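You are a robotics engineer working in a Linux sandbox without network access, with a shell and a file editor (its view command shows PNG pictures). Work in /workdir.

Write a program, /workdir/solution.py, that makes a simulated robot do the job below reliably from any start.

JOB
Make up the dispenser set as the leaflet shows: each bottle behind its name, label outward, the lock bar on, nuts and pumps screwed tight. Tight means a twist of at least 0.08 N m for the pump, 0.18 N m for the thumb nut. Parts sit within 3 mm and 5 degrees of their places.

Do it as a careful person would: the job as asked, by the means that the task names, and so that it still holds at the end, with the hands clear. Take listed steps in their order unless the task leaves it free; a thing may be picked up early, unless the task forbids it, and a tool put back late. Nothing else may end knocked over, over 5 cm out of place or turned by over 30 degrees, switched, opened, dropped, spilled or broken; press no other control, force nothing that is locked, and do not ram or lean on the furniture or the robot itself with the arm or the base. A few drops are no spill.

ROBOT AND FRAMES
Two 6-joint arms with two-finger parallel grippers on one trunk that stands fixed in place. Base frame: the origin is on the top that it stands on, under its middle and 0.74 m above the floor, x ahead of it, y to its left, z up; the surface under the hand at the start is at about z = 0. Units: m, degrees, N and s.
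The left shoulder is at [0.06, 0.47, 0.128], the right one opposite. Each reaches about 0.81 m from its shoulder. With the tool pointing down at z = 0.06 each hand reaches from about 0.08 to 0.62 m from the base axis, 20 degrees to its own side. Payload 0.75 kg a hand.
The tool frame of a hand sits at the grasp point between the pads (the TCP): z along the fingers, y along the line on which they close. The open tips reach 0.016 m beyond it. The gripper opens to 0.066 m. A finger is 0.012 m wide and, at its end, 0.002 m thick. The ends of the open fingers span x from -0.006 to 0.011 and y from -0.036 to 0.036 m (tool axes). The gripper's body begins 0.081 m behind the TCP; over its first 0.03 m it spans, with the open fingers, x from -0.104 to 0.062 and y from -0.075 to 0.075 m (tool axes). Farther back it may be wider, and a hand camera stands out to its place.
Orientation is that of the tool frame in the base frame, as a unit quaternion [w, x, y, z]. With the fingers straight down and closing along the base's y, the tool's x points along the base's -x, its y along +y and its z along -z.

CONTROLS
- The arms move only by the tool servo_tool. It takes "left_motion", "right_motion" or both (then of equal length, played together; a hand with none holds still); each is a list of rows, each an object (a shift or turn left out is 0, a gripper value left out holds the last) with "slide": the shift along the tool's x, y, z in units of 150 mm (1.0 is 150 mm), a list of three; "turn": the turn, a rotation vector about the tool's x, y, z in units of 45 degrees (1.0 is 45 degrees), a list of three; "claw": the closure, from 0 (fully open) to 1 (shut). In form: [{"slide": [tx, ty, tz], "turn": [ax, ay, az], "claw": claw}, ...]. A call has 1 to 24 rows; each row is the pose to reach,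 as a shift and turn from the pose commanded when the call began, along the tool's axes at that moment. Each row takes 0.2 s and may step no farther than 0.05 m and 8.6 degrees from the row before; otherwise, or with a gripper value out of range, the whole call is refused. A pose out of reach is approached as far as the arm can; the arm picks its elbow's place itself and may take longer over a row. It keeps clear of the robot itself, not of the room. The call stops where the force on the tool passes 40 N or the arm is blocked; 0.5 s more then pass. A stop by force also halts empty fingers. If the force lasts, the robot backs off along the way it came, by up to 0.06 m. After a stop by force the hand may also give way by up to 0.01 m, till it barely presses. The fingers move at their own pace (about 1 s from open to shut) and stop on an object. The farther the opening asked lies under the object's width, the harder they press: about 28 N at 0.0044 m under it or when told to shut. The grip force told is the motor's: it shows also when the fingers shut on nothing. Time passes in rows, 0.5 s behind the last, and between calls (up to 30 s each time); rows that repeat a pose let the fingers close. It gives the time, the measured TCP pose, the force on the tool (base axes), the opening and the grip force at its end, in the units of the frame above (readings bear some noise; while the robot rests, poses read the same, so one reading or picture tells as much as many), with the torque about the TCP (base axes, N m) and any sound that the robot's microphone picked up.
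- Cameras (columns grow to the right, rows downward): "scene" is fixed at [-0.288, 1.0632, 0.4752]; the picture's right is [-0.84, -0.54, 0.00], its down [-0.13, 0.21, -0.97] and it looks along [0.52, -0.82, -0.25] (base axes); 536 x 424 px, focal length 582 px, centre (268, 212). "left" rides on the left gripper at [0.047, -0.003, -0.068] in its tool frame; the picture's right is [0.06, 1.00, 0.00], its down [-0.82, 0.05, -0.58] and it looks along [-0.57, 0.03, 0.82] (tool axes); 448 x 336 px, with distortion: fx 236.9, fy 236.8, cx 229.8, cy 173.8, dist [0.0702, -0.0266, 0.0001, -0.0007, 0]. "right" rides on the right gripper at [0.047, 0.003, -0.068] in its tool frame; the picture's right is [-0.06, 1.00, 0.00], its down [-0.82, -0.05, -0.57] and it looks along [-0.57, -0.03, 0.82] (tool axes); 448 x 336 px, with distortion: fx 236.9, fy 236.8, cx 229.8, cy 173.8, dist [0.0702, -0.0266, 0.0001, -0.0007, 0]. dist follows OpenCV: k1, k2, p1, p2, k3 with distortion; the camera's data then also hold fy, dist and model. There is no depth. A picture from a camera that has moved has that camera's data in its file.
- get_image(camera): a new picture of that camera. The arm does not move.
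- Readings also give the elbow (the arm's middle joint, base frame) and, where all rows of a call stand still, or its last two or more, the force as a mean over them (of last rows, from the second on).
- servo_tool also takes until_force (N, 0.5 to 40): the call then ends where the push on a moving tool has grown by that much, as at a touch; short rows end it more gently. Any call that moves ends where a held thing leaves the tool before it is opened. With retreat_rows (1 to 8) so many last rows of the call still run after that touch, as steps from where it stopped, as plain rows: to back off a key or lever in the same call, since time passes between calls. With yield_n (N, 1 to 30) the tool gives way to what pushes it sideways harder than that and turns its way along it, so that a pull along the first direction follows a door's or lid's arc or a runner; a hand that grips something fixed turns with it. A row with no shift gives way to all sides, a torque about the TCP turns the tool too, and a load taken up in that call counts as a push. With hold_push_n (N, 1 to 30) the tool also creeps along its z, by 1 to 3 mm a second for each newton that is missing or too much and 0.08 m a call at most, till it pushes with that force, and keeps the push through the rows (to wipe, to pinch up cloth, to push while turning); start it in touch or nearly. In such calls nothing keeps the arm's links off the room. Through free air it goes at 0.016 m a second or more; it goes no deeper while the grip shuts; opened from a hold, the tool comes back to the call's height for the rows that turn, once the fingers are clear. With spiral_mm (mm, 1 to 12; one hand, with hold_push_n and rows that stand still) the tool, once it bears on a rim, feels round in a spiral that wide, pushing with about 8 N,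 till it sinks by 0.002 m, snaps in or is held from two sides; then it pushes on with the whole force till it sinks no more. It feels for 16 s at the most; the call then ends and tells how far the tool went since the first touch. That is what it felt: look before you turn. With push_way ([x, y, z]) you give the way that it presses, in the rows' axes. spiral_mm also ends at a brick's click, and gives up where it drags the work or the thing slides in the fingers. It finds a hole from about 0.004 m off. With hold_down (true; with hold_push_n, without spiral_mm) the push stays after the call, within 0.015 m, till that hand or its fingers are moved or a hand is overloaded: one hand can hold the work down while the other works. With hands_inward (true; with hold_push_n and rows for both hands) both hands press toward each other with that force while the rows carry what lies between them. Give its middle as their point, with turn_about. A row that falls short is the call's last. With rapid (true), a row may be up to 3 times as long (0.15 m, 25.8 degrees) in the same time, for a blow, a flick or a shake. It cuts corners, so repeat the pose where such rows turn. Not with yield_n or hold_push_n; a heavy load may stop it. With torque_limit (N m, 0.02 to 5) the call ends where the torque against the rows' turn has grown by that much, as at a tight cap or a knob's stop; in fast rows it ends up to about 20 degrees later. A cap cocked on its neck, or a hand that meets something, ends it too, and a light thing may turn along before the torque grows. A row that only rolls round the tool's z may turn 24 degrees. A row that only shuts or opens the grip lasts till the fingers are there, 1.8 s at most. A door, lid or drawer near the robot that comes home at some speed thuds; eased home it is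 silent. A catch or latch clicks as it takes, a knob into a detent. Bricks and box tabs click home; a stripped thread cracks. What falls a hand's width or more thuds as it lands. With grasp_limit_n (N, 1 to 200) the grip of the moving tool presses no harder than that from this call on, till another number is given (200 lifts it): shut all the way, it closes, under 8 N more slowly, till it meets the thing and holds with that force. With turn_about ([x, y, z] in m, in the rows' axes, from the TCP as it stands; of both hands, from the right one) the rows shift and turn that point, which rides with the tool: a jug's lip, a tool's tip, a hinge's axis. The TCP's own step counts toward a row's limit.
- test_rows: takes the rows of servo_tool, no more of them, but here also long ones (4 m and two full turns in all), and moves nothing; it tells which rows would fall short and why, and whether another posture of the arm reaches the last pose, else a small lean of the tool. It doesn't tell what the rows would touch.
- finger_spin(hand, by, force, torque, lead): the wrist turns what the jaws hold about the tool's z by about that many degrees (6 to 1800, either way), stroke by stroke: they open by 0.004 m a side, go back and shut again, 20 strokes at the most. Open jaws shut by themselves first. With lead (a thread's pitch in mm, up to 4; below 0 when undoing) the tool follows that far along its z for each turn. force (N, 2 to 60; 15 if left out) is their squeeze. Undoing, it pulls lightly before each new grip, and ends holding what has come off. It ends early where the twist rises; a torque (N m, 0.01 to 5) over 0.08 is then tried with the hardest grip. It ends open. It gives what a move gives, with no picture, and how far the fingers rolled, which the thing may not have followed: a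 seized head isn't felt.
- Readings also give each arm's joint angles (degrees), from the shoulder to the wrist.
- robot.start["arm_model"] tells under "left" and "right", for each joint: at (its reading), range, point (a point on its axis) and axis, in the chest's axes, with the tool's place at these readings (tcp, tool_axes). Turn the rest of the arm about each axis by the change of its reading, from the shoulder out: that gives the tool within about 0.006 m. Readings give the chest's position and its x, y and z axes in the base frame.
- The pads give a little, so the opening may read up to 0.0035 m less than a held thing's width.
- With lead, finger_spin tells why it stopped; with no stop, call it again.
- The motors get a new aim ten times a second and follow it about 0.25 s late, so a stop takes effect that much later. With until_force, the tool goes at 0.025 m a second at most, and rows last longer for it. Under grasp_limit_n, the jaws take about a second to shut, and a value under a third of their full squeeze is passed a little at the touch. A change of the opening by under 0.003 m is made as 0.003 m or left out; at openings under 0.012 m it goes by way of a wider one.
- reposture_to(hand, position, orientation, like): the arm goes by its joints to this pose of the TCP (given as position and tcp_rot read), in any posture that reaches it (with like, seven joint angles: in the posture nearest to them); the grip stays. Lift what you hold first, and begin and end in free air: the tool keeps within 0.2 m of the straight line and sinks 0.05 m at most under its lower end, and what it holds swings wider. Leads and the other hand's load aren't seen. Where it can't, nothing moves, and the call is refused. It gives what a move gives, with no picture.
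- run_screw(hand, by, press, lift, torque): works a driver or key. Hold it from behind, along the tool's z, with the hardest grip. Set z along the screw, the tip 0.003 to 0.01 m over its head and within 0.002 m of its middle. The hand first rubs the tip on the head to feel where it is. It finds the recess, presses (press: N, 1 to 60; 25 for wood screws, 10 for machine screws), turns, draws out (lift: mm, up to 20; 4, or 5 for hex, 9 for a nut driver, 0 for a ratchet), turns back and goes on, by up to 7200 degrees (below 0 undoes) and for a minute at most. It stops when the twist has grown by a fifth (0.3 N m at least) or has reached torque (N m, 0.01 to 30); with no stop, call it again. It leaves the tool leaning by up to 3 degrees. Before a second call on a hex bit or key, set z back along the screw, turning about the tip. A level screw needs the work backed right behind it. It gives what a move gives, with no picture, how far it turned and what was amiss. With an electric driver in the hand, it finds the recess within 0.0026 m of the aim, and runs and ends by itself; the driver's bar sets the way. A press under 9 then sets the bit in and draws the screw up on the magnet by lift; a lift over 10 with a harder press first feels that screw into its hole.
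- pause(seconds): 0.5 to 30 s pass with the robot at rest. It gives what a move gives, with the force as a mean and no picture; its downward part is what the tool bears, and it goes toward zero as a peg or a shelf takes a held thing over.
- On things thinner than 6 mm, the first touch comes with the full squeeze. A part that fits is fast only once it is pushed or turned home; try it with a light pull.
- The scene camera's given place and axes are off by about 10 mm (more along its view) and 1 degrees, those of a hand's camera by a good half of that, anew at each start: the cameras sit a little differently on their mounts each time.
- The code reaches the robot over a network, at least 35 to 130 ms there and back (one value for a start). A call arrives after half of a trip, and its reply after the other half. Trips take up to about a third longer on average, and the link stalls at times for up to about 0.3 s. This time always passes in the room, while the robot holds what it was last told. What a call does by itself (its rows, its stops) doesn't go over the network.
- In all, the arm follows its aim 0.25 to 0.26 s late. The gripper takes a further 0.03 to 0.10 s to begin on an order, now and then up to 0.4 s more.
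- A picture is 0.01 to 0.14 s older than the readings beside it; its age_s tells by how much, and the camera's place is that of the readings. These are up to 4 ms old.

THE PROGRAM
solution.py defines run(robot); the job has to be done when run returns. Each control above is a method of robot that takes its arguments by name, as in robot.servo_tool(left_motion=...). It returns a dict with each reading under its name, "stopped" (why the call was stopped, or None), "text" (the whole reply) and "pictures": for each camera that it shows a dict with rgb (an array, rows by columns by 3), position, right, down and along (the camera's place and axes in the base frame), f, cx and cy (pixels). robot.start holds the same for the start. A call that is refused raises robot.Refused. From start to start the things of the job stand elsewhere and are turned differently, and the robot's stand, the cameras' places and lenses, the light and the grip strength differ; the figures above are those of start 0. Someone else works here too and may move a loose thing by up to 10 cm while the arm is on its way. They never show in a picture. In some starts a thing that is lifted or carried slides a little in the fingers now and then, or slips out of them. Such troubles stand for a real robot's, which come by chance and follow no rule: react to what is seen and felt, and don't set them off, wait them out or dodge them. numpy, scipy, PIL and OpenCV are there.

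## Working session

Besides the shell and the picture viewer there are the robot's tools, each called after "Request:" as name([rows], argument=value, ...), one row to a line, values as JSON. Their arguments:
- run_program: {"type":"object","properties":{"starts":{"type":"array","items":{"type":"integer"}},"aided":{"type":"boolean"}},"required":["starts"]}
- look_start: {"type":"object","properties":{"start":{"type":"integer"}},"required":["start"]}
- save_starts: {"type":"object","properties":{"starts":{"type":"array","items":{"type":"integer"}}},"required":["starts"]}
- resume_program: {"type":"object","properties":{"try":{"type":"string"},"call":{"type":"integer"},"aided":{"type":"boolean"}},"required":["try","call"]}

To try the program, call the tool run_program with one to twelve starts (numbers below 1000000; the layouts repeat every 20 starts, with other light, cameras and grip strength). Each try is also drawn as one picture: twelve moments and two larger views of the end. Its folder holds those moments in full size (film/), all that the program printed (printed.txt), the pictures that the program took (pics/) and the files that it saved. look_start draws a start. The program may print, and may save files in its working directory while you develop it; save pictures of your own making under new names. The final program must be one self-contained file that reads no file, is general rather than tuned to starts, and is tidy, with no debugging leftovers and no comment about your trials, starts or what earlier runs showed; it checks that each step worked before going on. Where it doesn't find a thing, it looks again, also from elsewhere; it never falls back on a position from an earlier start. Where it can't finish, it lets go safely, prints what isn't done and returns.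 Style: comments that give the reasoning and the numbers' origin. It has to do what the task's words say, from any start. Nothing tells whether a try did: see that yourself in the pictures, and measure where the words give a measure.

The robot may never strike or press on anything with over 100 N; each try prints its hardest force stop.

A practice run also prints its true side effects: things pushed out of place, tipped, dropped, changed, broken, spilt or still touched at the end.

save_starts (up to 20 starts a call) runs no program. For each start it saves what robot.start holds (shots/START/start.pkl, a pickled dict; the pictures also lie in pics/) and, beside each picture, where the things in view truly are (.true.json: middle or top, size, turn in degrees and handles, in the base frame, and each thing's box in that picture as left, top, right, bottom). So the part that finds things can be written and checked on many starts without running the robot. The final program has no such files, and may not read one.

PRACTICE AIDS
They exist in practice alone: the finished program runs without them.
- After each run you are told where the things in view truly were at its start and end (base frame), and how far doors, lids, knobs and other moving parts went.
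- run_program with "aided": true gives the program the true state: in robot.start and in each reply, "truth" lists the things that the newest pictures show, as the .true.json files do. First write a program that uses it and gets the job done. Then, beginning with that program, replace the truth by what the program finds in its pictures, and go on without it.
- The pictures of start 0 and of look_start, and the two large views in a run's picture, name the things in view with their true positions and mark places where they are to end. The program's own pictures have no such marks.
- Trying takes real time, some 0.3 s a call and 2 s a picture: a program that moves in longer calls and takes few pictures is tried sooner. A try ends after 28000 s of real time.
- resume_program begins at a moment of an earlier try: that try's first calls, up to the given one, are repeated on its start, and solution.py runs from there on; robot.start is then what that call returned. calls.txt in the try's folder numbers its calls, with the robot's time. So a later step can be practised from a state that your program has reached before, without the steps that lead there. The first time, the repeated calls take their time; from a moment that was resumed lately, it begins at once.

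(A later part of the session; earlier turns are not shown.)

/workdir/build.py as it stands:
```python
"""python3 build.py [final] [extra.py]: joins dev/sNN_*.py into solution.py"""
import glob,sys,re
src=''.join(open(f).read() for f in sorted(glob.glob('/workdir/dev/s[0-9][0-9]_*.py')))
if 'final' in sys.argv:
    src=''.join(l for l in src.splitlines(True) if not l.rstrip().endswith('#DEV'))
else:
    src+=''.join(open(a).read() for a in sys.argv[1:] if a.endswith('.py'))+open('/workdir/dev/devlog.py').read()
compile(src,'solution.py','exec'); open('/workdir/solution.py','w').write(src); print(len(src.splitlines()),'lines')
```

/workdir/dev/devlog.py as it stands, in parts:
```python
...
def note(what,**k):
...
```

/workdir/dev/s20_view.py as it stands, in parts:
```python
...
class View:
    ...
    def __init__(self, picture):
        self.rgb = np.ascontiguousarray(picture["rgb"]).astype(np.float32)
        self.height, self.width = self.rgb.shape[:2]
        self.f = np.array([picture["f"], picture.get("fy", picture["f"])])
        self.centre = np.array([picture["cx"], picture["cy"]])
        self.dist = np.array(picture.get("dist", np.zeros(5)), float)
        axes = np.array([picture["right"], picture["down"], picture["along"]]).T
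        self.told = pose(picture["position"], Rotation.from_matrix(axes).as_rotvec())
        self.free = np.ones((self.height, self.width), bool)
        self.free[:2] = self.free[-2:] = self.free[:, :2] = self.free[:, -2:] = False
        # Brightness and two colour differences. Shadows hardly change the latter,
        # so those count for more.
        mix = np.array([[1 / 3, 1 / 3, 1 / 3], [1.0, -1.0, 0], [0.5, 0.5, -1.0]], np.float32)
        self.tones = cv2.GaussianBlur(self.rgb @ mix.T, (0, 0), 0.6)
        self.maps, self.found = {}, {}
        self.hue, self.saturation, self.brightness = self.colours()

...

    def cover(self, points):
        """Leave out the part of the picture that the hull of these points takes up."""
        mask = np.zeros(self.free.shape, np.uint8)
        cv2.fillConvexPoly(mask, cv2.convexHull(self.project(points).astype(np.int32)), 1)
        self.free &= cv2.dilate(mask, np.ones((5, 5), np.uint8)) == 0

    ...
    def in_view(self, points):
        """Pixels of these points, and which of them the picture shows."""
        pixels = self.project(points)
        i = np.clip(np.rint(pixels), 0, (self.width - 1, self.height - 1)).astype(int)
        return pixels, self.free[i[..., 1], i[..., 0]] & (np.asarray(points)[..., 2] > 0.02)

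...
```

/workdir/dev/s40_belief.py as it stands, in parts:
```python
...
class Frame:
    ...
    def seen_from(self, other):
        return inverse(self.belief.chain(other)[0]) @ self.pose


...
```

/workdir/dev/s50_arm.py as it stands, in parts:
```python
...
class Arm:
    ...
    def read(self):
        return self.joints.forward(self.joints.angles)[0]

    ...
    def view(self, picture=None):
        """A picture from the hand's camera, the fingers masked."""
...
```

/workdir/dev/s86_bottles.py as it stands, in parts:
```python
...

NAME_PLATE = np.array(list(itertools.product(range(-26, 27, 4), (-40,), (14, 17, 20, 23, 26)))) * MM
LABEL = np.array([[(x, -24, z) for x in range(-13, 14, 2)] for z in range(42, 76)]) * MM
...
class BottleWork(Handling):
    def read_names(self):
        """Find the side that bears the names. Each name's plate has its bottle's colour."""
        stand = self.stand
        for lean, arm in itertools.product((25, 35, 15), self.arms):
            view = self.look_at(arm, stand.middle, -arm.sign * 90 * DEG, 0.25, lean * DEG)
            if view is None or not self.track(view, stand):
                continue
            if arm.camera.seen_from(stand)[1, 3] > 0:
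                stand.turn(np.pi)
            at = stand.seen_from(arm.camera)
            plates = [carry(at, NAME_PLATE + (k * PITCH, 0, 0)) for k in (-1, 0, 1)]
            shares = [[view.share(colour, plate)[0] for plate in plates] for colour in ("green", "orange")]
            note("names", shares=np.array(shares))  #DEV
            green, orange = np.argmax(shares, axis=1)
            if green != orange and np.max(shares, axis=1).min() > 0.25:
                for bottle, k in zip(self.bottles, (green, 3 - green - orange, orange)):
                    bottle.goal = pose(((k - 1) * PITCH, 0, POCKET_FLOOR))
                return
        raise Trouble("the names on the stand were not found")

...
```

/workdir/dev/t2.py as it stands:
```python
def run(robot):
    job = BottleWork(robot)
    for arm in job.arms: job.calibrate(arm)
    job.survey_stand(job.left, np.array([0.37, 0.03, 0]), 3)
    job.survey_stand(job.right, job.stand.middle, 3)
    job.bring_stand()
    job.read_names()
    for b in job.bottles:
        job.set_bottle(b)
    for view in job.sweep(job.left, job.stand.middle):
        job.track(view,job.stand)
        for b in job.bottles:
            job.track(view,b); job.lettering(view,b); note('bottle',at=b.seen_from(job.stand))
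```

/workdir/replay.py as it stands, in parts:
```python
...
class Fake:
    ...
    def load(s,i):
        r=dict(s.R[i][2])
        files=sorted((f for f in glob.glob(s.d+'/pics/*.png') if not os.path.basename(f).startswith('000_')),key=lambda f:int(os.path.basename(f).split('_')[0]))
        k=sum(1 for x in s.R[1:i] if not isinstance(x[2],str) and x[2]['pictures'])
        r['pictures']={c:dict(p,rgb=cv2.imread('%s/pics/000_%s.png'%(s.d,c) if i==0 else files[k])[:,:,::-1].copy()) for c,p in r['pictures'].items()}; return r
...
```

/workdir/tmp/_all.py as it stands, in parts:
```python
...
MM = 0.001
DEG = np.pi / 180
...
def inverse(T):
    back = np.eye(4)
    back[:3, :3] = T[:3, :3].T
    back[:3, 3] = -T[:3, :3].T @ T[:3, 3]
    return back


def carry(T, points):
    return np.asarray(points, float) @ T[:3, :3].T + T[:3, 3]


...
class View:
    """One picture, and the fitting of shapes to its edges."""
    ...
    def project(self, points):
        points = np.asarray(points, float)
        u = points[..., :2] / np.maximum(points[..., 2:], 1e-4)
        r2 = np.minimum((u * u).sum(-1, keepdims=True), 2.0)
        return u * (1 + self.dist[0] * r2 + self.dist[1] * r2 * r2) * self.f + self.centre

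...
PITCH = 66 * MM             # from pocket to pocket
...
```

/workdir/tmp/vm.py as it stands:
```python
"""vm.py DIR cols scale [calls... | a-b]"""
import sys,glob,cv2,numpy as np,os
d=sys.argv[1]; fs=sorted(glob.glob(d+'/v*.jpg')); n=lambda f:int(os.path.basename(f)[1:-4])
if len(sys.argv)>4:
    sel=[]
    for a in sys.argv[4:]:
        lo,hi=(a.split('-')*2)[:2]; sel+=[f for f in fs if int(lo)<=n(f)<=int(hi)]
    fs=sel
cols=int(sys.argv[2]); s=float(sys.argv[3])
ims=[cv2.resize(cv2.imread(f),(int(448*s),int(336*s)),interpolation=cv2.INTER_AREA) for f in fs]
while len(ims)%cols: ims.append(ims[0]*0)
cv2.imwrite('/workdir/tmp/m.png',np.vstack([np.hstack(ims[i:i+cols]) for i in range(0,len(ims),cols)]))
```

Request:
run_program(starts=[9,19])

```text
start 9: the program crashed; ended at 87 s after 45 calls; force stops 0; side effects: none; picture: runs/011_start9/film.png
truly, at the start (base frame, m): dispenser stand middle [0.37, 0.033, 0.064], turned -177.0 degrees; shampoo bottle middle [0.343, 0.361, 0.068], turned -100.0 degrees; conditioner bottle middle [0.441, 0.343, 0.068], turned -100.0 degrees; body wash bottle middle [0.244, 0.379, 0.068], turned -100.0 degrees; lock bar middle [0.375, -0.118, 0.024], turned -6.0 degrees; pump middle [0.275, -0.198, 0.074], turned -96.0 degrees; pump middle [0.347, -0.188, 0.074], turned -63.0 degrees; pump middle [0.444, -0.215, 0.074], turned -96.0 degrees; thumb nut middle [0.377, 0.268, 0.016], turned -10.0 degrees; blue bottle tray middle [0.337, 0.326, 0.007], turned -100.0 degrees; blue pump tray middle [0.371, -0.162, 0.047], turned -96.0 degrees; dispenser leaflet middle [0.689, -0.02, 0.133], turned -88.0 degrees
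truly, at the end (base frame, m): dispenser stand middle [0.205, -0.004, 0.064], turned -169.0 degrees; shampoo bottle middle [0.343, 0.361, 0.068], turned -100.0 degrees; conditioner bottle middle [0.441, 0.343, 0.068], turned -100.0 degrees; body wash bottle middle [0.244, 0.379, 0.068], turned -100.0 degrees; lock bar middle [0.375, -0.118, 0.024], turned -6.0 degrees; pump middle [0.275, -0.198, 0.074], turned -96.0 degrees; pump middle [0.347, -0.188, 0.074], turned -63.0 degrees; pump middle [0.444, -0.215, 0.074], turned -96.0 degrees; thumb nut middle [0.279, 0.286, 0.016], turned -10.0 degrees; thumb nut middle [0.377, 0.268, 0.016], turned -10.0 degrees; blue bottle tray middle [0.337, 0.326, 0.007], turned -100.0 degrees; blue pump tray middle [0.371, -0.162, 0.047], turned -96.0 degrees; spindle middle [0.295, 0.64, 0.056], turned 0.0 degrees; divider middle [0.185, 0.643, 0.044], turned -90.0 degrees; spindle middle [0.295, 0.69, 0.056], turned 0.0 degrees; divider middle [0.185, 0.691, 0.044], turned -90.0 degrees
Traceback (most recent call last):
  File "solution.py", line 1545, in run
    try: _run(_Recorder(robot))
         ~~~~^^^^^^^^^^^^^^^^^^
  File "solution.py", line 1479, in run
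    job.read_names()
    ~~~~~~~~~~~~~~^^
  File "solution.py", line 1407, in read_names
    raise Trouble("the names on the stand were not found")
<run_path>.Trouble: the names on the stand were not found

start 19: the program crashed; ended at 132 s after 74 calls; force stops 0; side effects: none; picture: runs/011_start19/film.png
truly, at the start (base frame, m): dispenser stand middle [0.417, 0.026, 0.064], turned 96.0 degrees; shampoo bottle middle [0.352, 0.341, 0.068], turned -87.0 degrees; conditioner bottle middle [0.452, 0.346, 0.068], turned -87.0 degrees; body wash bottle middle [0.252, 0.337, 0.068], turned -87.0 degrees; lock bar middle [0.368, -0.25, 0.024], turned 6.0 degrees; pump middle [0.285, -0.348, 0.074], turned -84.0 degrees; pump middle [0.37, -0.34, 0.074], turned -84.0 degrees; pump middle [0.455, -0.332, 0.074], turned -84.0 degrees; thumb nut middle [0.306, 0.254, 0.016], turned 3.0 degrees; thumb nut middle [0.406, 0.259, 0.016], turned 3.0 degrees; blue pump tray middle [0.372, -0.294, 0.047], turned -84.0 degrees; blue bottle tray middle [0.354, 0.306, 0.007], turned -87.0 degrees; dispenser leaflet middle [0.691, -0.048, 0.133], turned -100.0 degrees
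truly, at the end (base frame, m): dispenser stand middle [0.211, -0.001, 0.064], turned 12.0 degrees; shampoo bottle middle [0.352, 0.341, 0.068], turned -87.0 degrees; conditioner bottle middle [0.452, 0.346, 0.068], turned -87.0 degrees; body wash bottle middle [0.252, 0.337, 0.068], turned -87.0 degrees; lock bar middle [0.368, -0.25, 0.024], turned 6.0 degrees; pump middle [0.285, -0.348, 0.074], turned -84.0 degrees; pump middle [0.37, -0.34, 0.074], turned -84.0 degrees; pump middle [0.455, -0.332, 0.074], turned -84.0 degrees; thumb nut middle [0.306, 0.254, 0.016], turned 3.0 degrees; thumb nut middle [0.406, 0.259, 0.016], turned 3.0 degrees; blue bottle tray middle [0.354, 0.306, 0.007], turned -87.0 degrees; blue pump tray middle [0.372, -0.294, 0.047], turned -84.0 degrees; spindle middle [0.295, 0.64, 0.056], turned 0.0 degrees; divider middle [0.185, 0.643, 0.044], turned -90.0 degrees; spindle middle [0.295, 0.69, 0.056], turned 0.0 degrees; divider middle [0.185, 0.691, 0.044], turned -90.0 degrees
Traceback (most recent call last):
  File "solution.py", line 1545, in run
    try: _run(_Recorder(robot))
         ~~~~^^^^^^^^^^^^^^^^^^
  File "solution.py", line 1479, in run
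    job.read_names()
    ~~~~~~~~~~~~~~^^
  File "solution.py", line 1407, in read_names
    raise Trouble("the names on the stand were not found")
<run_path>.Trouble: the names on the stand were not found
```

```bash
cd /workdir && grep names runs/011_*/dev.txt; cat > tmp/i1.py <<'E'
import sys; sys.path.insert(0,'dev'); sys.path.insert(0,'.')
from geo import *
from replay import Fake
for d in ('010_start19','010_start9','010_start17','010_start4','011_start9','011_start19'):
    F=Fake(f'runs/{d}'); log=pickle.load(open(f'runs/{d}/log.pkl','rb'))['log']
    for e in log[-2:]:
        v=View(F.load(e['call'])['pictures'][e['side']]); sg=np.sign(inverse(e['at'])[1,3]); out=[]
        for x0,zs in((-66,(13.5,25.5)),(0,(13.5,25.5)),(66,(13.5,25.5)),(115,(13.5,25.5))):
            P=np.array([(-sg*(x0+x),sg*40,z) for x in range(-20,21,4) for z in zs])*MM
            i=np.rint(v.project(carry(e['at'],P))).astype(int).clip(0,(447,335))
            out.append('%4.0f %.2f %3.0f'%tuple(np.median(a[i[:,1],i[:,0]]) for a in(v.hue,v.saturation,v.brightness)))
        print(d,e['side'],' | '.join(out))
E
python3 tmp/i1.py
```

```text
runs/011_start19/dev.txt: 59 names {'shares': [[0.0, 0.0, 0.0], [0.0, 0.0, 0.0]]}
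runs/011_start19/dev.txt: 62 names {'shares': [[0.0429, 0.0, 0.0], [0.0, 0.0, 0.3]]}
runs/011_start19/dev.txt: 65 names {'shares': [[0.0, 0.0, 0.0], [0.0, 0.0, 0.0]]}
runs/011_start19/dev.txt: 68 names {'shares': [[0.1739, 0.0, 0.0], [0.0, 0.0, 0.7286]]}
runs/011_start19/dev.txt: 71 names {'shares': [[0.0, 0.0, 0.0], [0.0, 0.0, 0.0]]}
runs/011_start19/dev.txt: 74 names {'shares': [[0.0, 0.0, 0.0], [0.0, 0.0, 0.0143]]}
runs/011_start19/dev.txt:    job.read_names()
runs/011_start19/dev.txt:  File "solution.py", line 1407, in read_names
runs/011_start19/dev.txt:    raise Trouble("the names on the stand were not found")
runs/011_start19/dev.txt:<run_path>.Trouble: the names on the stand were not found
runs/011_start9/dev.txt: 30 names {'shares': [[0.0714, 0.0, 0.0], [0.0, 0.0, 0.7571]]}
runs/011_start9/dev.txt: 33 names {'shares': [[0.0, 0.0, 0.0], [0.0, 0.0, 0.0]]}
runs/011_start9/dev.txt: 36 names {'shares': [[0.0714, 0.0, 0.0], [0.0, 0.0, 0.8286]]}
runs/011_start9/dev.txt: 39 names {'shares': [[0.0, 0.0, 0.0], [0.0, 0.0, 0.0]]}
runs/011_start9/dev.txt: 42 names {'shares': [[0.0, 0.0, 0.0], [0.0, 0.0, 0.6]]}
runs/011_start9/dev.txt: 45 names {'shares': [[0.0, 0.0, 0.0], [0.0, 0.0, 0.0]]}
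runs/011_start9/dev.txt:    job.read_names()
runs/011_start9/dev.txt:  File "solution.py", line 1407, in read_names
runs/011_start9/dev.txt:    raise Trouble("the names on the stand were not found")
runs/011_start9/dev.txt:<run_path>.Trouble: the names on the stand were not found
010_start19 left   64 0.43  42 |   63 0.46  58 |   63 0.49  59 |   64 0.45  64
010_start19 right   92 0.43  43 |   65 0.32  76 |   52 0.80  42 |   63 0.43  57
010_start9 left   97 0.54  21 |   67 0.40  56 |   55 0.95  34 |   66 0.50  55
010_start9 right   65 0.48  61 |   65 0.40  44 |   64 0.41  40 |   65 0.42  49
010_start17 left   64 0.47  32 |   63 0.50  45 |   63 0.51  47 |   63 0.50  50
010_start17 right   97 0.46  33 |   65 0.30  70 |   53 0.84  35 |   62 0.42  52
010_start4 left   98 0.52  21 |   64 0.39  53 |   55 0.96  33 |   65 0.48  53
010_start4 right   64 0.48  64 |   64 0.47  59 |   64 0.47  46 |   64 0.45  53
011_start9 left   90 0.46  26 |   66 0.39  61 |   56 0.77  44 |   65 0.47  67
011_start9 right   65 0.45  76 |   65 0.40  64 |   65 0.40  49 |   65 0.41  63
011_start19 left   65 0.42  35 |   63 0.45  59 |   64 0.47  62 |   64 0.45  70
011_start19 right   83 0.39  50 |   63 0.31  63 |   52 0.61  40 |   63 0.42  63
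```

```bash
cd /workdir && python3 - <<'E'
s=open('dev/s86_bottles.py').read()
a=s.index("            at = stand.seen_from(arm.camera)\n            plates"); b=s.index("                for bottle, k in zip(")
s=s[:a]+'''            # The top's glow tints this face, so the plates are compared with the wood
            # beside them: green is about 0.15 less red, orange 0.25 more.
            at = stand.seen_from(arm.camera)
            *plates, wood = [view.redness(carry(at, NAME_PLATE + (x, 0, 0))) for x in (-PITCH, 0, PITCH, 0.11)]
            note("names", plates=np.array(plates) - wood)  #DEV
            green, orange = np.argmin(plates), np.argmax(plates)
            if plates[green] < wood - 0.06 and plates[orange] > wood + 0.08:
'''+s[b:]
s=s.replace("range(-26, 27, 4), (-40,), (14, 17, 20, 23, 26)","range(-24, 25, 3), (-40,), (14, 17, 20, 23, 26)")
open('dev/s86_bottles.py','w').write(s)
s=open('dev/s20_view.py').read()
s=s.replace('''    def cover(self, points):''','''    def redness(self, points):
        """The mean logarithm of red over green at those points that are in view."""
        pixels, shown = self.in_view(points)
        i = np.rint(pixels[shown]).astype(int)
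        red = (self.saturation * np.cos(self.hue * DEG))[i[:, 1], i[:, 0]]
        return red.mean() if len(red) else np.nan

    def cover(self, points):''')
s=s.replace("self.maps, self.found = {}, {}","self.maps = {}")
open('dev/s20_view.py','w').write(s)
E
python3 build.py dev/t2.py
```

```text
1563 lines
```

Request:
run_program(starts=[9,19])

```text
start 9: the program crashed; ended at 111 s after 75 calls; force stops 0; side effects: soap conditioner is still touched; picture: runs/012_start9/film.png
truly, at the start (base frame, m): dispenser stand middle [0.37, 0.033, 0.064], turned -177.0 degrees; shampoo bottle middle [0.343, 0.361, 0.068], turned -100.0 degrees; conditioner bottle middle [0.441, 0.343, 0.068], turned -100.0 degrees; body wash bottle middle [0.244, 0.379, 0.068], turned -100.0 degrees; lock bar middle [0.375, -0.118, 0.024], turned -6.0 degrees; pump middle [0.275, -0.198, 0.074], turned -96.0 degrees; pump middle [0.347, -0.188, 0.074], turned -63.0 degrees; pump middle [0.444, -0.215, 0.074], turned -96.0 degrees; thumb nut middle [0.377, 0.268, 0.016], turned -10.0 degrees; blue bottle tray middle [0.337, 0.326, 0.007], turned -100.0 degrees; blue pump tray middle [0.371, -0.162, 0.047], turned -96.0 degrees; dispenser leaflet middle [0.689, -0.02, 0.133], turned -88.0 degrees
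truly, at the end (base frame, m): dispenser stand middle [0.224, -0.004, 0.064], turned -170.0 degrees; shampoo bottle middle [0.279, 0.119, 0.024], turned 177.0 degrees; conditioner bottle middle [0.225, 0.001, 0.24], turned -170.0 degrees; body wash bottle middle [0.244, 0.379, 0.068], turned -100.0 degrees; lock bar middle [0.375, -0.118, 0.024], turned -6.0 degrees; pump middle [0.275, -0.198, 0.074], turned -96.0 degrees; pump middle [0.347, -0.188, 0.074], turned -63.0 degrees; pump middle [0.444, -0.215, 0.074], turned -96.0 degrees; thumb nut middle [0.377, 0.268, 0.016], turned -10.0 degrees; blue pump tray middle [0.371, -0.162, 0.047], turned -96.0 degrees; blue bottle tray middle [0.337, 0.326, 0.007], turned -100.0 degrees
Traceback (most recent call last):
  File "solution.py", line 1553, in run
    try: _run(_Recorder(robot))
         ~~~~^^^^^^^^^^^^^^^^^^
  File "solution.py", line 1489, in run
    job.set_bottle(b)
    ~~~~~~~~~~~~~~^^^
  File "solution.py", line 1466, in set_bottle
    if not self.track(self.check_hold(arm), self.stand):
                      ~~~~~~~~~~~~~~~^^^^^
  File "solution.py", line 1369, in check_hold
    raise Trouble(f"the {thing.name} has slipped")
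<run_path>.Trouble: the conditioner bottle has slipped

start 19: the program crashed; ended at 150 s after 85 calls; force stops 0; side effects: none; picture: runs/012_start19/film.png
truly, at the start (base frame, m): dispenser stand middle [0.417, 0.026, 0.064], turned 96.0 degrees; shampoo bottle middle [0.352, 0.341, 0.068], turned -87.0 degrees; conditioner bottle middle [0.452, 0.346, 0.068], turned -87.0 degrees; body wash bottle middle [0.252, 0.337, 0.068], turned -87.0 degrees; lock bar middle [0.368, -0.25, 0.024], turned 6.0 degrees; pump middle [0.285, -0.348, 0.074], turned -84.0 degrees; pump middle [0.37, -0.34, 0.074], turned -84.0 degrees; pump middle [0.455, -0.332, 0.074], turned -84.0 degrees; thumb nut middle [0.306, 0.254, 0.016], turned 3.0 degrees; thumb nut middle [0.406, 0.259, 0.016], turned 3.0 degrees; blue pump tray middle [0.372, -0.294, 0.047], turned -84.0 degrees; blue bottle tray middle [0.354, 0.306, 0.007], turned -87.0 degrees; dispenser leaflet middle [0.691, -0.048, 0.133], turned -100.0 degrees
truly, at the end (base frame, m): dispenser stand middle [0.235, 0.014, 0.064], turned 34.0 degrees; shampoo bottle middle [0.352, 0.341, 0.068], turned -87.0 degrees; conditioner bottle middle [0.452, 0.346, 0.068], turned -87.0 degrees; body wash bottle middle [0.252, 0.337, 0.068], turned -87.0 degrees; lock bar middle [0.368, -0.25, 0.024], turned 6.0 degrees; pump middle [0.285, -0.348, 0.074], turned -84.0 degrees; pump middle [0.37, -0.34, 0.074], turned -84.0 degrees; pump middle [0.455, -0.332, 0.074], turned -84.0 degrees; thumb nut middle [0.306, 0.254, 0.016], turned 3.0 degrees; thumb nut middle [0.406, 0.259, 0.016], turned 3.0 degrees; blue pump tray middle [0.372, -0.294, 0.047], turned -84.0 degrees; blue bottle tray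 middle [0.354, 0.306, 0.007], turned -87.0 degrees; dispenser leaflet middle [0.691, -0.048, 0.133], turned -100.0 degrees
Traceback (most recent call last):
  File "solution.py", line 1553, in run
    try: _run(_Recorder(robot))
         ~~~~^^^^^^^^^^^^^^^^^^
  File "solution.py", line 1486, in run
    job.bring_stand()
    ~~~~~~~~~~~~~~~^^
  File "solution.py", line 1253, in bring_stand
    raise Trouble("the stand could not be brought within reach")
<run_path>.Trouble: the stand could not be brought within reach
```

```bash
cd /workdir && sed -n '28,200p' runs/012_start9/dev.txt | cut -c1-190 | grep -v '^  \|Traceback'; python3 tmp/vm.py runs/012_start9 4 0.9 30-100
```

```text
 27 l go [177.7 120.0 286.8] hd -71 lean 15 off [-1.4 -2.4 -5.7] [0.3 -0.2 -0.3] F [0.7, -4.7, 1.5] op 0.0655 
 28    l OK  stand r0.84 m0.84 n452 c0.00 s3 [221.5 -0.4 0.0] yaw 9.8 tilt 0.5
 29 l go [221.4 93.1 174.1] hd -90 lean 25 off [0.1 1.5 -2.3] [0.2 -0.1 0.2] F [0.2, -0.1, 2.7] op 0.0655 
 30    l OK  stand r0.81 m0.82 n621 c0.00 s1 [221.6 -2.7 0.6] yaw 9.8 tilt 0.3
 30 names {'plates': [-0.3190000057220459, -0.11729999631643295, 0.22660000622272491]}
 31 l go [276.9 282.0 250.9] hd 30 lean 15 off [-2.6 -1.7 -1.9] [-0.4 0.1 -0.4] F [0.1, -0.3, -2.4] op 0.0655 
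 32    l OK  find conditioner bottle r0.75 m0.79 n89 c1.00 s2 [444.7 343.4 4.6] yaw -9.3 tilt 0.2
 32    l OK  find body wash bottle r0.69 m0.71 n134 c0.83 s1 [246.0 379.9 5.1] yaw 79.7 tilt 0.2
 32    l OK  find shampoo bottle r0.72 m0.75 n106 c0.83 s1 [345.0 361.6 5.1] yaw -9.8 tilt 0.2
 32 lettering {'name': 'shampoo bottle', 'faces': {0: 0.049, 270: 0.267}}
 33 l go [347.3 361.8 170.0] hd -10 lean 0 off [-1.6 -1.8 -0.9] [-0.8 0.1 0.0] F [-0.3, -1.7, 2.3] op 0.0655 
 34    l OK  shampoo bottle r0.68 m0.69 n173 c0.81 s1 [344.7 361.2 4.5] yaw -100.5 tilt 0.2
 35 l go [347.5 361.0 127.5] hd -11 lean 0 off [-1.5 -0.4 0.2] [-0.8 0.0 0.2] F [-1.0, -0.2, 2.5] op 0.0655 
 36    l OK  shampoo bottle r0.62 m0.63 n228 c0.81 s1 [344.8 361.8 5.1] yaw -100.5 tilt 0.1
 37 l go [347.4 361.2 97.7] hd -10 lean 0 off [-0.6 -0.7 0.5] [-0.7 0.0 0.1] F [1.2, 1.2, 1.8] op 0.0655 
 38 gripped {'opening': 0.0476, 'squeeze': 32.9}
 39 l go [345.9 360.2 127.8] hd -10 lean 1 off [-2.9 -0.9 -4.6] [-0.3 0.7 0.1] F [1.0, -0.2, -5.9] op 0.0476 
 40    l OK  shampoo bottle r0.55 m0.56 n263 c0.67 s2 in hand [-1.4 0.8 -92.8 0.2 0.7 -89.9]
 41 l go [285.8 9.6 245.1] hd -80 lean 2 off [2.3 -2.4 -6.5] [0.6 0.1 -0.0] F [-5.4, 10.4, -7.9] op 0.0476 
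 42    l OK  shampoo bottle r0.52 m0.53 n261 c0.58 s0 in hand [-1.5 0.1 -93.0 -0.0 0.7 -89.8]
 42    l OK  stand r0.73 m0.74 n480 c0.00 s0 [222.0 -3.4 -0.3] yaw -170.2 tilt 0.2
 43 l go [287.1 6.8 158.1] hd -80 lean 0 off [2.0 0.8 -15.4] [1.5 0.6 -0.4] F [5.8, -10.6, -0.4] op 0.0476 
 44    l OK  shampoo bottle r0.51 m0.54 n260 c0.53 s0 in hand [-1.6 0.0 -93.0 0.0 0.7 -89.9]
 44    l OK  stand r0.71 m0.72 n625 c0.00 s4 [221.8 -3.4 0.5] yaw -170.3 tilt 0.5
 45 l go [287.8 6.4 134.1] hd -80 lean 1 off [0.7 -0.4 -6.4] [0.6 0.4 -0.2] F [3.0, -5.8, -0.3] op 0.0476 
 46    l OK  shampoo bottle r0.53 m0.54 n260 c0.58 s0 in hand [-1.5 0.1 -92.9 0.1 0.7 -89.8]
 46    l OK  stand r0.74 m0.75 n623 c0.00 s3 [221.8 -3.7 0.3] yaw -170.2 tilt 0.4
 47 l go [288.0 6.2 134.0] hd -80 lean 1 off [-0.7 1.9 -6.3] [1.0 0.5 -0.1] F [-4.1, 5.6, -4.6] op 0.0476 
 48 l go [288.0 6.2 134.0] hd -80 lean 1 off [0.7 -1.5 -4.3] [0.1 0.2 0.0] F [0.3, -1.3, -3.1] op 0.0476 
 49 l go [288.0 6.2 134.0] hd -80 lean 1 off [0.6 0.7 -4.4] [0.6 0.3 -0.1] F [4.2, -7.3, -2.3] op 0.0476 
 50 l go [288.0 6.2 134.0] hd -80 lean 1 off [0.5 0.5 -3.9] [0.6 0.2 0.2] F [5.0, -9.3, -2.7] op 0.0476 
 51 l go [288.0 6.2 134.0] hd -80 lean 1 off [0.2 -0.3 -1.4] [-0.2 0.1 0.0] F [3.5, -7.3, -2.8] op 0.0476 
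 52 l go [288.0 6.3 120.0] hd -80 lean 1 off [0.6 -0.7 7.6] [-0.6 -0.6 -0.2] F [2.3, -4.2, 6.5] op 0.0476 
 52 bottle {'at': '[-67.2 1.9 34.6] yaw -0.2 tilt 0.9'}
 53 l go [288.0 6.3 101.0] hd -80 lean 1 off [0.7 -1.2 26.3] [-2.2 -1.2 -0.2] F [-0.1, 3.5, 18.3] op 0.0476 
 53 bottle {'at': '[-67.8 5.0 34.3] yaw -0.2 tilt 2.5'}
 54 l go [288.0 6.3 95.0] hd -80 lean 1 off [0.4 -1.1 32.3] [-2.5 -1.3 -0.1] F [-1.6, 4.6, 23.6] op 0.0476 
 54 bottle {'at': '[-67.7 5.4 34.3] yaw -0.1 tilt 2.8'}
 55    l OK  shampoo bottle r0.54 m0.57 n264 c0.53 s3 in hand [-3.9 -0.5 -92.4 -1.3 1.5 -89.7]
 55    l OK  stand r0.73 m0.73 n589 c0.00 s2 [222.3 -3.9 -0.2] yaw -170.1 tilt 0.1
 55 bottle {'at': '[-67.1 4.7 35.1] yaw -0.1 tilt 1.5'}
 58 l go [289.3 4.1 197.6] hd -81 lean 3 off [-0.0 0.4 11.6] [-1.2 -0.7 0.3] F [-3.5, 7.3, -2.9] op 0.0546 
 59    l OK  stand r0.76 m0.77 n381 c0.00 s1 [222.5 -4.4 0.1] yaw -170.1 tilt 0.1
 59    l BAD shampoo bottle r0.00 m0.19 n176 c0.00 s2 [290.0 1.9 42.0] yaw -169.9 tilt 1.7
 59 bottle {'at': '[-68.1 4.8 38.3] yaw -0.1 tilt 1.9'}
 60 l go [367.8 285.6 250.9] hd 37 lean 15 off [-3.2 -1.9 5.3] [-1.5 -0.8 -0.5] F [4.5, -3.8, 2.7] op 0.0546 
 61    l OK  conditioner bottle r0.75 m0.78 n105 c0.58 s0 [443.9 343.2 5.0] yaw -9.6 tilt 0.3
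 61 lettering {'name': 'conditioner bottle', 'faces': {0: 0.013, 270: 0.243}}
 62 l go [446.9 342.9 197.6] hd -10 lean 0 off [-2.6 -3.5 6.4] [-1.4 -1.4 -0.3] F [-5.4, 1.3, -2.7] op 0.0655 
 63    l OK  conditioner bottle r0.75 m0.77 n149 c0.94 s2 [444.0 341.1 4.3] yaw -100.2 tilt 0.4
 64 l go [446.5 342.0 127.5] hd -10 lean 0 off [-1.9 -2.2 7.4] [-1.2 -1.5 -0.3] F [-0.1, -0.8, 2.1] op 0.0655 
 65    l OK  conditioner bottle r0.65 m0.66 n218 c0.94 s1 [443.5 342.2 5.3] yaw -100.3 tilt 0.3
 66 l go [446.4 342.0 97.7] hd -10 lean 0 off [-0.7 -2.3 7.6] [-1.1 -1.4 -0.2] F [0.2, -0.8, 2.3] op 0.0655 
 67 l go [446.4 342.0 97.7] hd -10 lean 0 off [-0.6 -2.3 7.9] [-1.1 -1.0 -0.3] F [-4.3, 0.6, -0.3] op 0.0655 
 68 l go [446.4 342.0 97.7] hd -10 lean 0 off [0.8 -2.0 3.8] [-0.5 -0.5 0.1] F [-5.4, 1.3, -0.5] op 0.0655 
 69 l go [446.4 342.0 97.7] hd -10 lean 0 off [-0.9 -0.4 0.4] [-0.2 -0.2 -0.0] F [1.1, -0.9, 2.0] op 0.0655 
 70 gripped {'opening': 0.0476, 'squeeze': 32.9}
 71 l go [445.4 341.8 128.0] hd -10 lean 0 off [-0.1 0.3 -5.1] [0.3 0.9 0.0] F [1.2, -0.9, -6.2] op 0.0476 
 72    l OK  conditioner bottle r0.52 m0.53 n262 c0.94 s1 in hand [-2.3 -0.4 -92.9 -0.2 0.6 -89.5]
 74 l go [221.4 -1.8 272.9] hd -81 lean 3 off [1.0 2.4 -3.3] [1.0 -0.8 0.4] F [-3.8, 10.7, -7.8] op 0.0476 
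 75    l BAD conditioner bottle r0.08 m0.54 n261 c0.08 s0 in hand [-2.3 0.0 -93.2 -0.3 0.8 -89.6]
 75    l BAD conditioner bottle r0.11 m0.43 n266 c0.14 s1 in hand [4.3 -1.0 -91.8 3.3 -3.5 -91.0]
<run_path>.Trouble: the conditioner bottle has slipped

 75 left zeros [1.9 0.4 -0.4 -4.4 -0.5 4.8] mount [5.1 -3.9 1.5] sag [-0.1 -0.4 0.0 -0.4 -0.1 0.3]
 75 right zeros [1.0 0.1 0.2 -2.7 0.0 1.6] mount [4.8 3.9 -6.8] sag [0.0 0.0 0.0 0.0 0.0 0.0]
 75 stand [222.2 -4.2 0.1] yaw -170.2 tilt 0.2
 75 shampoo bottle [290.2 2.6 38.4] yaw -170.3 tilt 1.7
 75 conditioner bottle [224.6 -2.3 177.6] yaw -169.7 tilt 2.6
 75 body wash bottle [246.6 379.5 4.8] yaw 79.7 tilt 0.1
 75 real 70 cpu 10
```

```bash
cd /workdir && sed -n '14,200p' runs/012_start19/dev.txt | cut -c1-170 | grep -v '^  \|Traceback' | head -60
```

```text
 12    r OK  stand r0.83 m0.85 n369 c0.00 s3 [422.5 21.6 1.3] yaw -84.5 tilt 0.7
 13 r go [326.9 6.6 230.8] hd 9 lean 15 off [-1.0 0.8 -0.6] [-0.3 -0.1 0.1] F [-4.1, -11.1, -5.3] op 0.0661 
 14    r OK  stand r0.62 m0.63 n510 c0.00 s2 [423.8 20.9 -0.4] yaw -84.8 tilt 0.5
 14 berth {'goal': '[215.0 0.0 0.0] yaw 10.0 tilt 0.0', 'spare': 0.0181}
 15 r go [433.6 -97.7 170.0] hd 90 lean 0 off [-0.4 -0.5 4.5] [0.5 -0.2 -0.3] F [1.4, 0.5, 1.7] op 0.0661 
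 16    r OK  stand r0.77 m0.78 n523 c0.00 s0 [422.1 21.4 0.1] yaw -84.7 tilt 0.0
 17 r go [433.7 -97.5 75.0] hd 90 lean 0 off [-0.0 0.2 1.5] [0.0 0.2 -0.2] F [1.7, 1.5, 1.6] op 0.0661 
 18 r go [433.7 -97.5 66.0] hd 90 lean 0 off [0.4 0.4 1.5] [0.0 0.2 -0.3] F [0.9, 0.8, 2.5] op 0.0661 
 21 r go [94.9 -18.7 66.0] hd 90 lean 0 off [20.1 -6.7 -3.5] [-0.7 -1.7 -1.7] F [7.0, -3.7, -2.1] op 0.0118 
 22 r go [76.9 -12.6 66.0] hd 90 lean 0 off [37.0 -11.6 -3.3] [-0.7 -1.8 -2.3] F [7.4, -11.6, 0.7] op 0.0118 
 23 r go [59.9 -7.7 66.0] hd 90 lean 0 off [53.9 -16.4 -3.3] [-0.7 -1.8 -2.3] F [7.2, -10.8, 1.0] op 0.0118 
 24 r go [43.0 -2.8 66.0] hd 90 lean 0 off [70.7 -21.1 -3.3] [-0.7 -1.8 -2.4] F [7.3, -10.4, 0.0] op 0.0118 
 26 dragged {'at': '[250.6 29.6 -0.0] yaw -147.3 tilt 0.0'}
 27 r go [205.1 -89.8 286.8] hd 69 lean 15 off [45.4 -16.6 -8.0] [-1.1 0.3 0.1] F [-0.1, -0.3, -3.7] op 0.0654 
 28    r OK  stand r0.72 m0.73 n443 c0.00 s6 [238.9 16.4 1.0] yaw -149.2 tilt 0.5
 29 r go [138.2 -42.0 170.0] hd 30 lean 0 off [45.6 -18.0 -4.8] [-0.6 -0.8 0.3] F [-0.1, -5.5, -1.6] op 0.0654 
 30    r OK  stand r0.73 m0.73 n523 c0.00 s1 [240.7 18.5 -0.7] yaw -149.4 tilt 0.1
 31 r go [137.8 -42.8 75.0] hd 30 lean 0 off [46.0 -15.5 1.4] [-0.1 -0.9 0.1] F [-0.2, 1.6, 2.0] op 0.0654 
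 32 r go [137.8 -42.8 66.0] hd 30 lean 0 off [46.7 -12.1 3.8] [0.4 -1.0 0.1] F [0.1, 1.0, 1.4] op 0.0654 
 33 r go [137.8 -42.8 66.0] hd 30 lean 0 off [41.0 -11.4 1.7] [0.3 -0.3 -0.2] F [0.9, 0.9, 2.1] op 0.0654 
 34 r go [137.8 -42.8 66.0] hd 30 lean 0 off [34.1 -9.7 -2.0] [-0.0 -0.1 -0.4] F [-0.1, -1.4, 0.8] op 0.0654 
 35 r go [137.8 -42.8 66.0] hd 30 lean 0 off [29.0 -9.4 -3.2] [-0.5 -0.1 -0.4] F [-0.9, -5.6, -0.5] op 0.0654 
 36 r go [137.8 -42.8 66.0] hd 30 lean 0 off [24.3 -6.8 -0.7] [-0.3 0.5 -0.2] F [0.2, -3.8, -1.2] op 0.0654 
 37 r go [137.8 -42.8 66.0] hd 30 lean 0 off [20.5 -4.3 0.0] [-0.1 -0.2 -0.1] F [0.0, -1.1, -0.4] op 0.0654 
 38 trouble {'text': 'the fingers missed the post'}
 41 r go [330.0 -320.0 240.0] hd -0 lean 0 off [32.1 5.9 1.3] [1.0 0.5 0.5] F [-4.5, -2.3, -3.7] op 0.0657 
 42 l go [193.1 136.8 286.8] hd -68 lean 15 off [-0.3 1.9 -2.4] [0.2 -0.7 0.3] F [-0.8, 3.8, -3.1] op 0.0661 
 43    l OK  stand r0.54 m0.87 n408 c0.00 s39 [240.9 10.3 0.6] yaw -147.1 tilt 0.8
 44 l go [270.1 65.8 244.5] hd -124 lean 5 off [-1.0 -1.1 -1.4] [0.0 -0.1 -0.3] F [-3.9, 6.2, -3.9] op 0.0661 
 45    l OK  stand r0.72 m0.75 n421 c0.00 s8 [240.6 14.1 1.2] yaw -147.8 tilt 0.6
 46 l go [330.0 320.0 240.0] hd -0 lean 0 off [-1.5 -1.1 -1.8] [-0.4 -0.1 -0.1] F [3.9, -1.7, 2.7] op 0.0661 
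 47 r go [134.7 -48.2 170.0] hd 30 lean 0 off [12.7 -6.6 -0.6] [0.0 0.1 0.0] F [-1.0, -7.1, -2.2] op 0.0657 
 48    r BAD stand r0.28 m0.34 n546 c0.00 s21 [235.8 13.2 -0.1] yaw -147.6 tilt 0.4
 48 trouble {'text': 'the stand is no longer where it was seen'}
 49 r go [330.0 -320.0 240.0] hd -0 lean 0 off [32.0 9.1 1.4] [0.9 0.5 0.2] F [-4.6, -3.0, -3.5] op 0.0657 
 50 l go [189.9 134.4 286.8] hd -69 lean 15 off [-1.3 1.3 0.5] [0.1 -0.6 0.1] F [-1.5, 3.9, -3.6] op 0.0661 
 51    l OK  stand r0.86 m0.88 n425 c0.00 s4 [234.1 13.1 -0.5] yaw -148.2 tilt 0.2
 52 l go [268.8 64.1 244.6] hd -124 lean 5 off [-1.9 1.2 -2.1] [0.2 -0.3 -0.1] F [-3.4, 6.2, -3.0] op 0.0661 
 53    l OK  stand r0.72 m0.73 n423 c0.00 s5 [237.3 14.1 0.5] yaw -147.5 tilt 0.4
 54 l go [330.0 320.0 240.0] hd -0 lean 0 off [0.1 -0.2 -2.0] [-0.6 0.0 -0.1] F [4.2, -2.8, 2.1] op 0.0661 
 55 r go [134.2 -49.4 170.0] hd 30 lean 0 off [13.3 -5.2 0.7] [0.0 0.0 -0.4] F [-1.0, -6.8, -2.3] op 0.0657 
 56    r BAD stand r0.28 m0.35 n546 c0.00 s24 [235.3 12.5 -0.2] yaw -147.3 tilt 0.4
 56 trouble {'text': 'the stand is no longer where it was seen'}
 57 r go [330.0 -320.0 240.0] hd -0 lean 0 off [31.1 6.3 3.9] [1.0 0.7 0.5] F [-4.9, -1.3, -3.5] op 0.0657 
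 58 l go [189.3 133.8 286.8] hd -69 lean 15 off [1.6 1.8 -1.1] [0.2 -0.4 0.3] F [-1.3, 4.7, -3.5] op 0.0661 
 59    l OK  stand r0.87 m0.88 n425 c0.00 s1 [235.3 13.8 -0.6] yaw -147.8 tilt 0.1
 60 l go [268.6 63.7 244.6] hd -124 lean 5 off [-0.8 -1.8 0.9] [0.0 -0.1 -0.2] F [-4.6, 7.3, -4.2] op 0.0661 
 61    l OK  stand r0.76 m0.76 n416 c0.00 s2 [235.8 14.3 1.3] yaw -147.5 tilt 0.1
 62 l go [330.0 320.0 240.0] hd -0 lean 0 off [1.4 -1.5 -0.9] [-0.5 0.2 0.0] F [3.9, -2.1, 1.8] op 0.0661 
 63 r go [134.4 -50.2 170.0] hd 30 lean 0 off [14.8 -6.3 -1.0] [0.1 -0.2 -0.2] F [-1.1, -7.3, -2.7] op 0.0657 
 64    r BAD stand r0.30 m0.35 n550 c0.00 s18 [235.2 12.1 -0.4] yaw -147.5 tilt 0.5
 64 trouble {'text': 'the stand is no longer where it was seen'}
 65 r go [330.0 -320.0 240.0] hd -0 lean 0 off [32.0 10.3 4.3] [1.3 0.3 0.2] F [-5.1, -2.9, -3.8] op 0.0657 
 66 l go [189.6 133.1 286.8] hd -69 lean 15 off [-0.8 2.1 -1.2] [0.3 -0.4 0.1] F [-1.4, 3.7, -3.0] op 0.0661 
 67    l OK  stand r0.87 m0.88 n423 c0.00 s1 [235.7 13.4 -0.8] yaw -147.7 tilt 0.1
 68 l go [268.8 63.0 244.6] hd -124 lean 5 off [-2.0 -1.1 -1.6] [0.2 -0.2 0.0] F [-3.9, 6.5, -3.9] op 0.0661 
 69    l OK  stand r0.75 m0.76 n419 c0.00 s1 [235.5 13.4 0.9] yaw -147.5 tilt 0.2
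 70 l go [330.0 320.0 240.0] hd -0 lean 0 off [-1.6 -1.5 -3.0] [-0.4 0.1 0.0] F [4.9, -2.3, 1.6] op 0.0661 
 71 r go [134.6 -50.7 170.0] hd 30 lean 0 off [13.0 -7.4 -2.1] [-0.1 0.2 -0.1] F [-2.1, -6.9, -2.8] op 0.0657 
 72    r BAD stand r0.27 m0.35 n547 c0.00 s27 [235.9 11.1 -0.2] yaw -147.2 tilt 0.6
```

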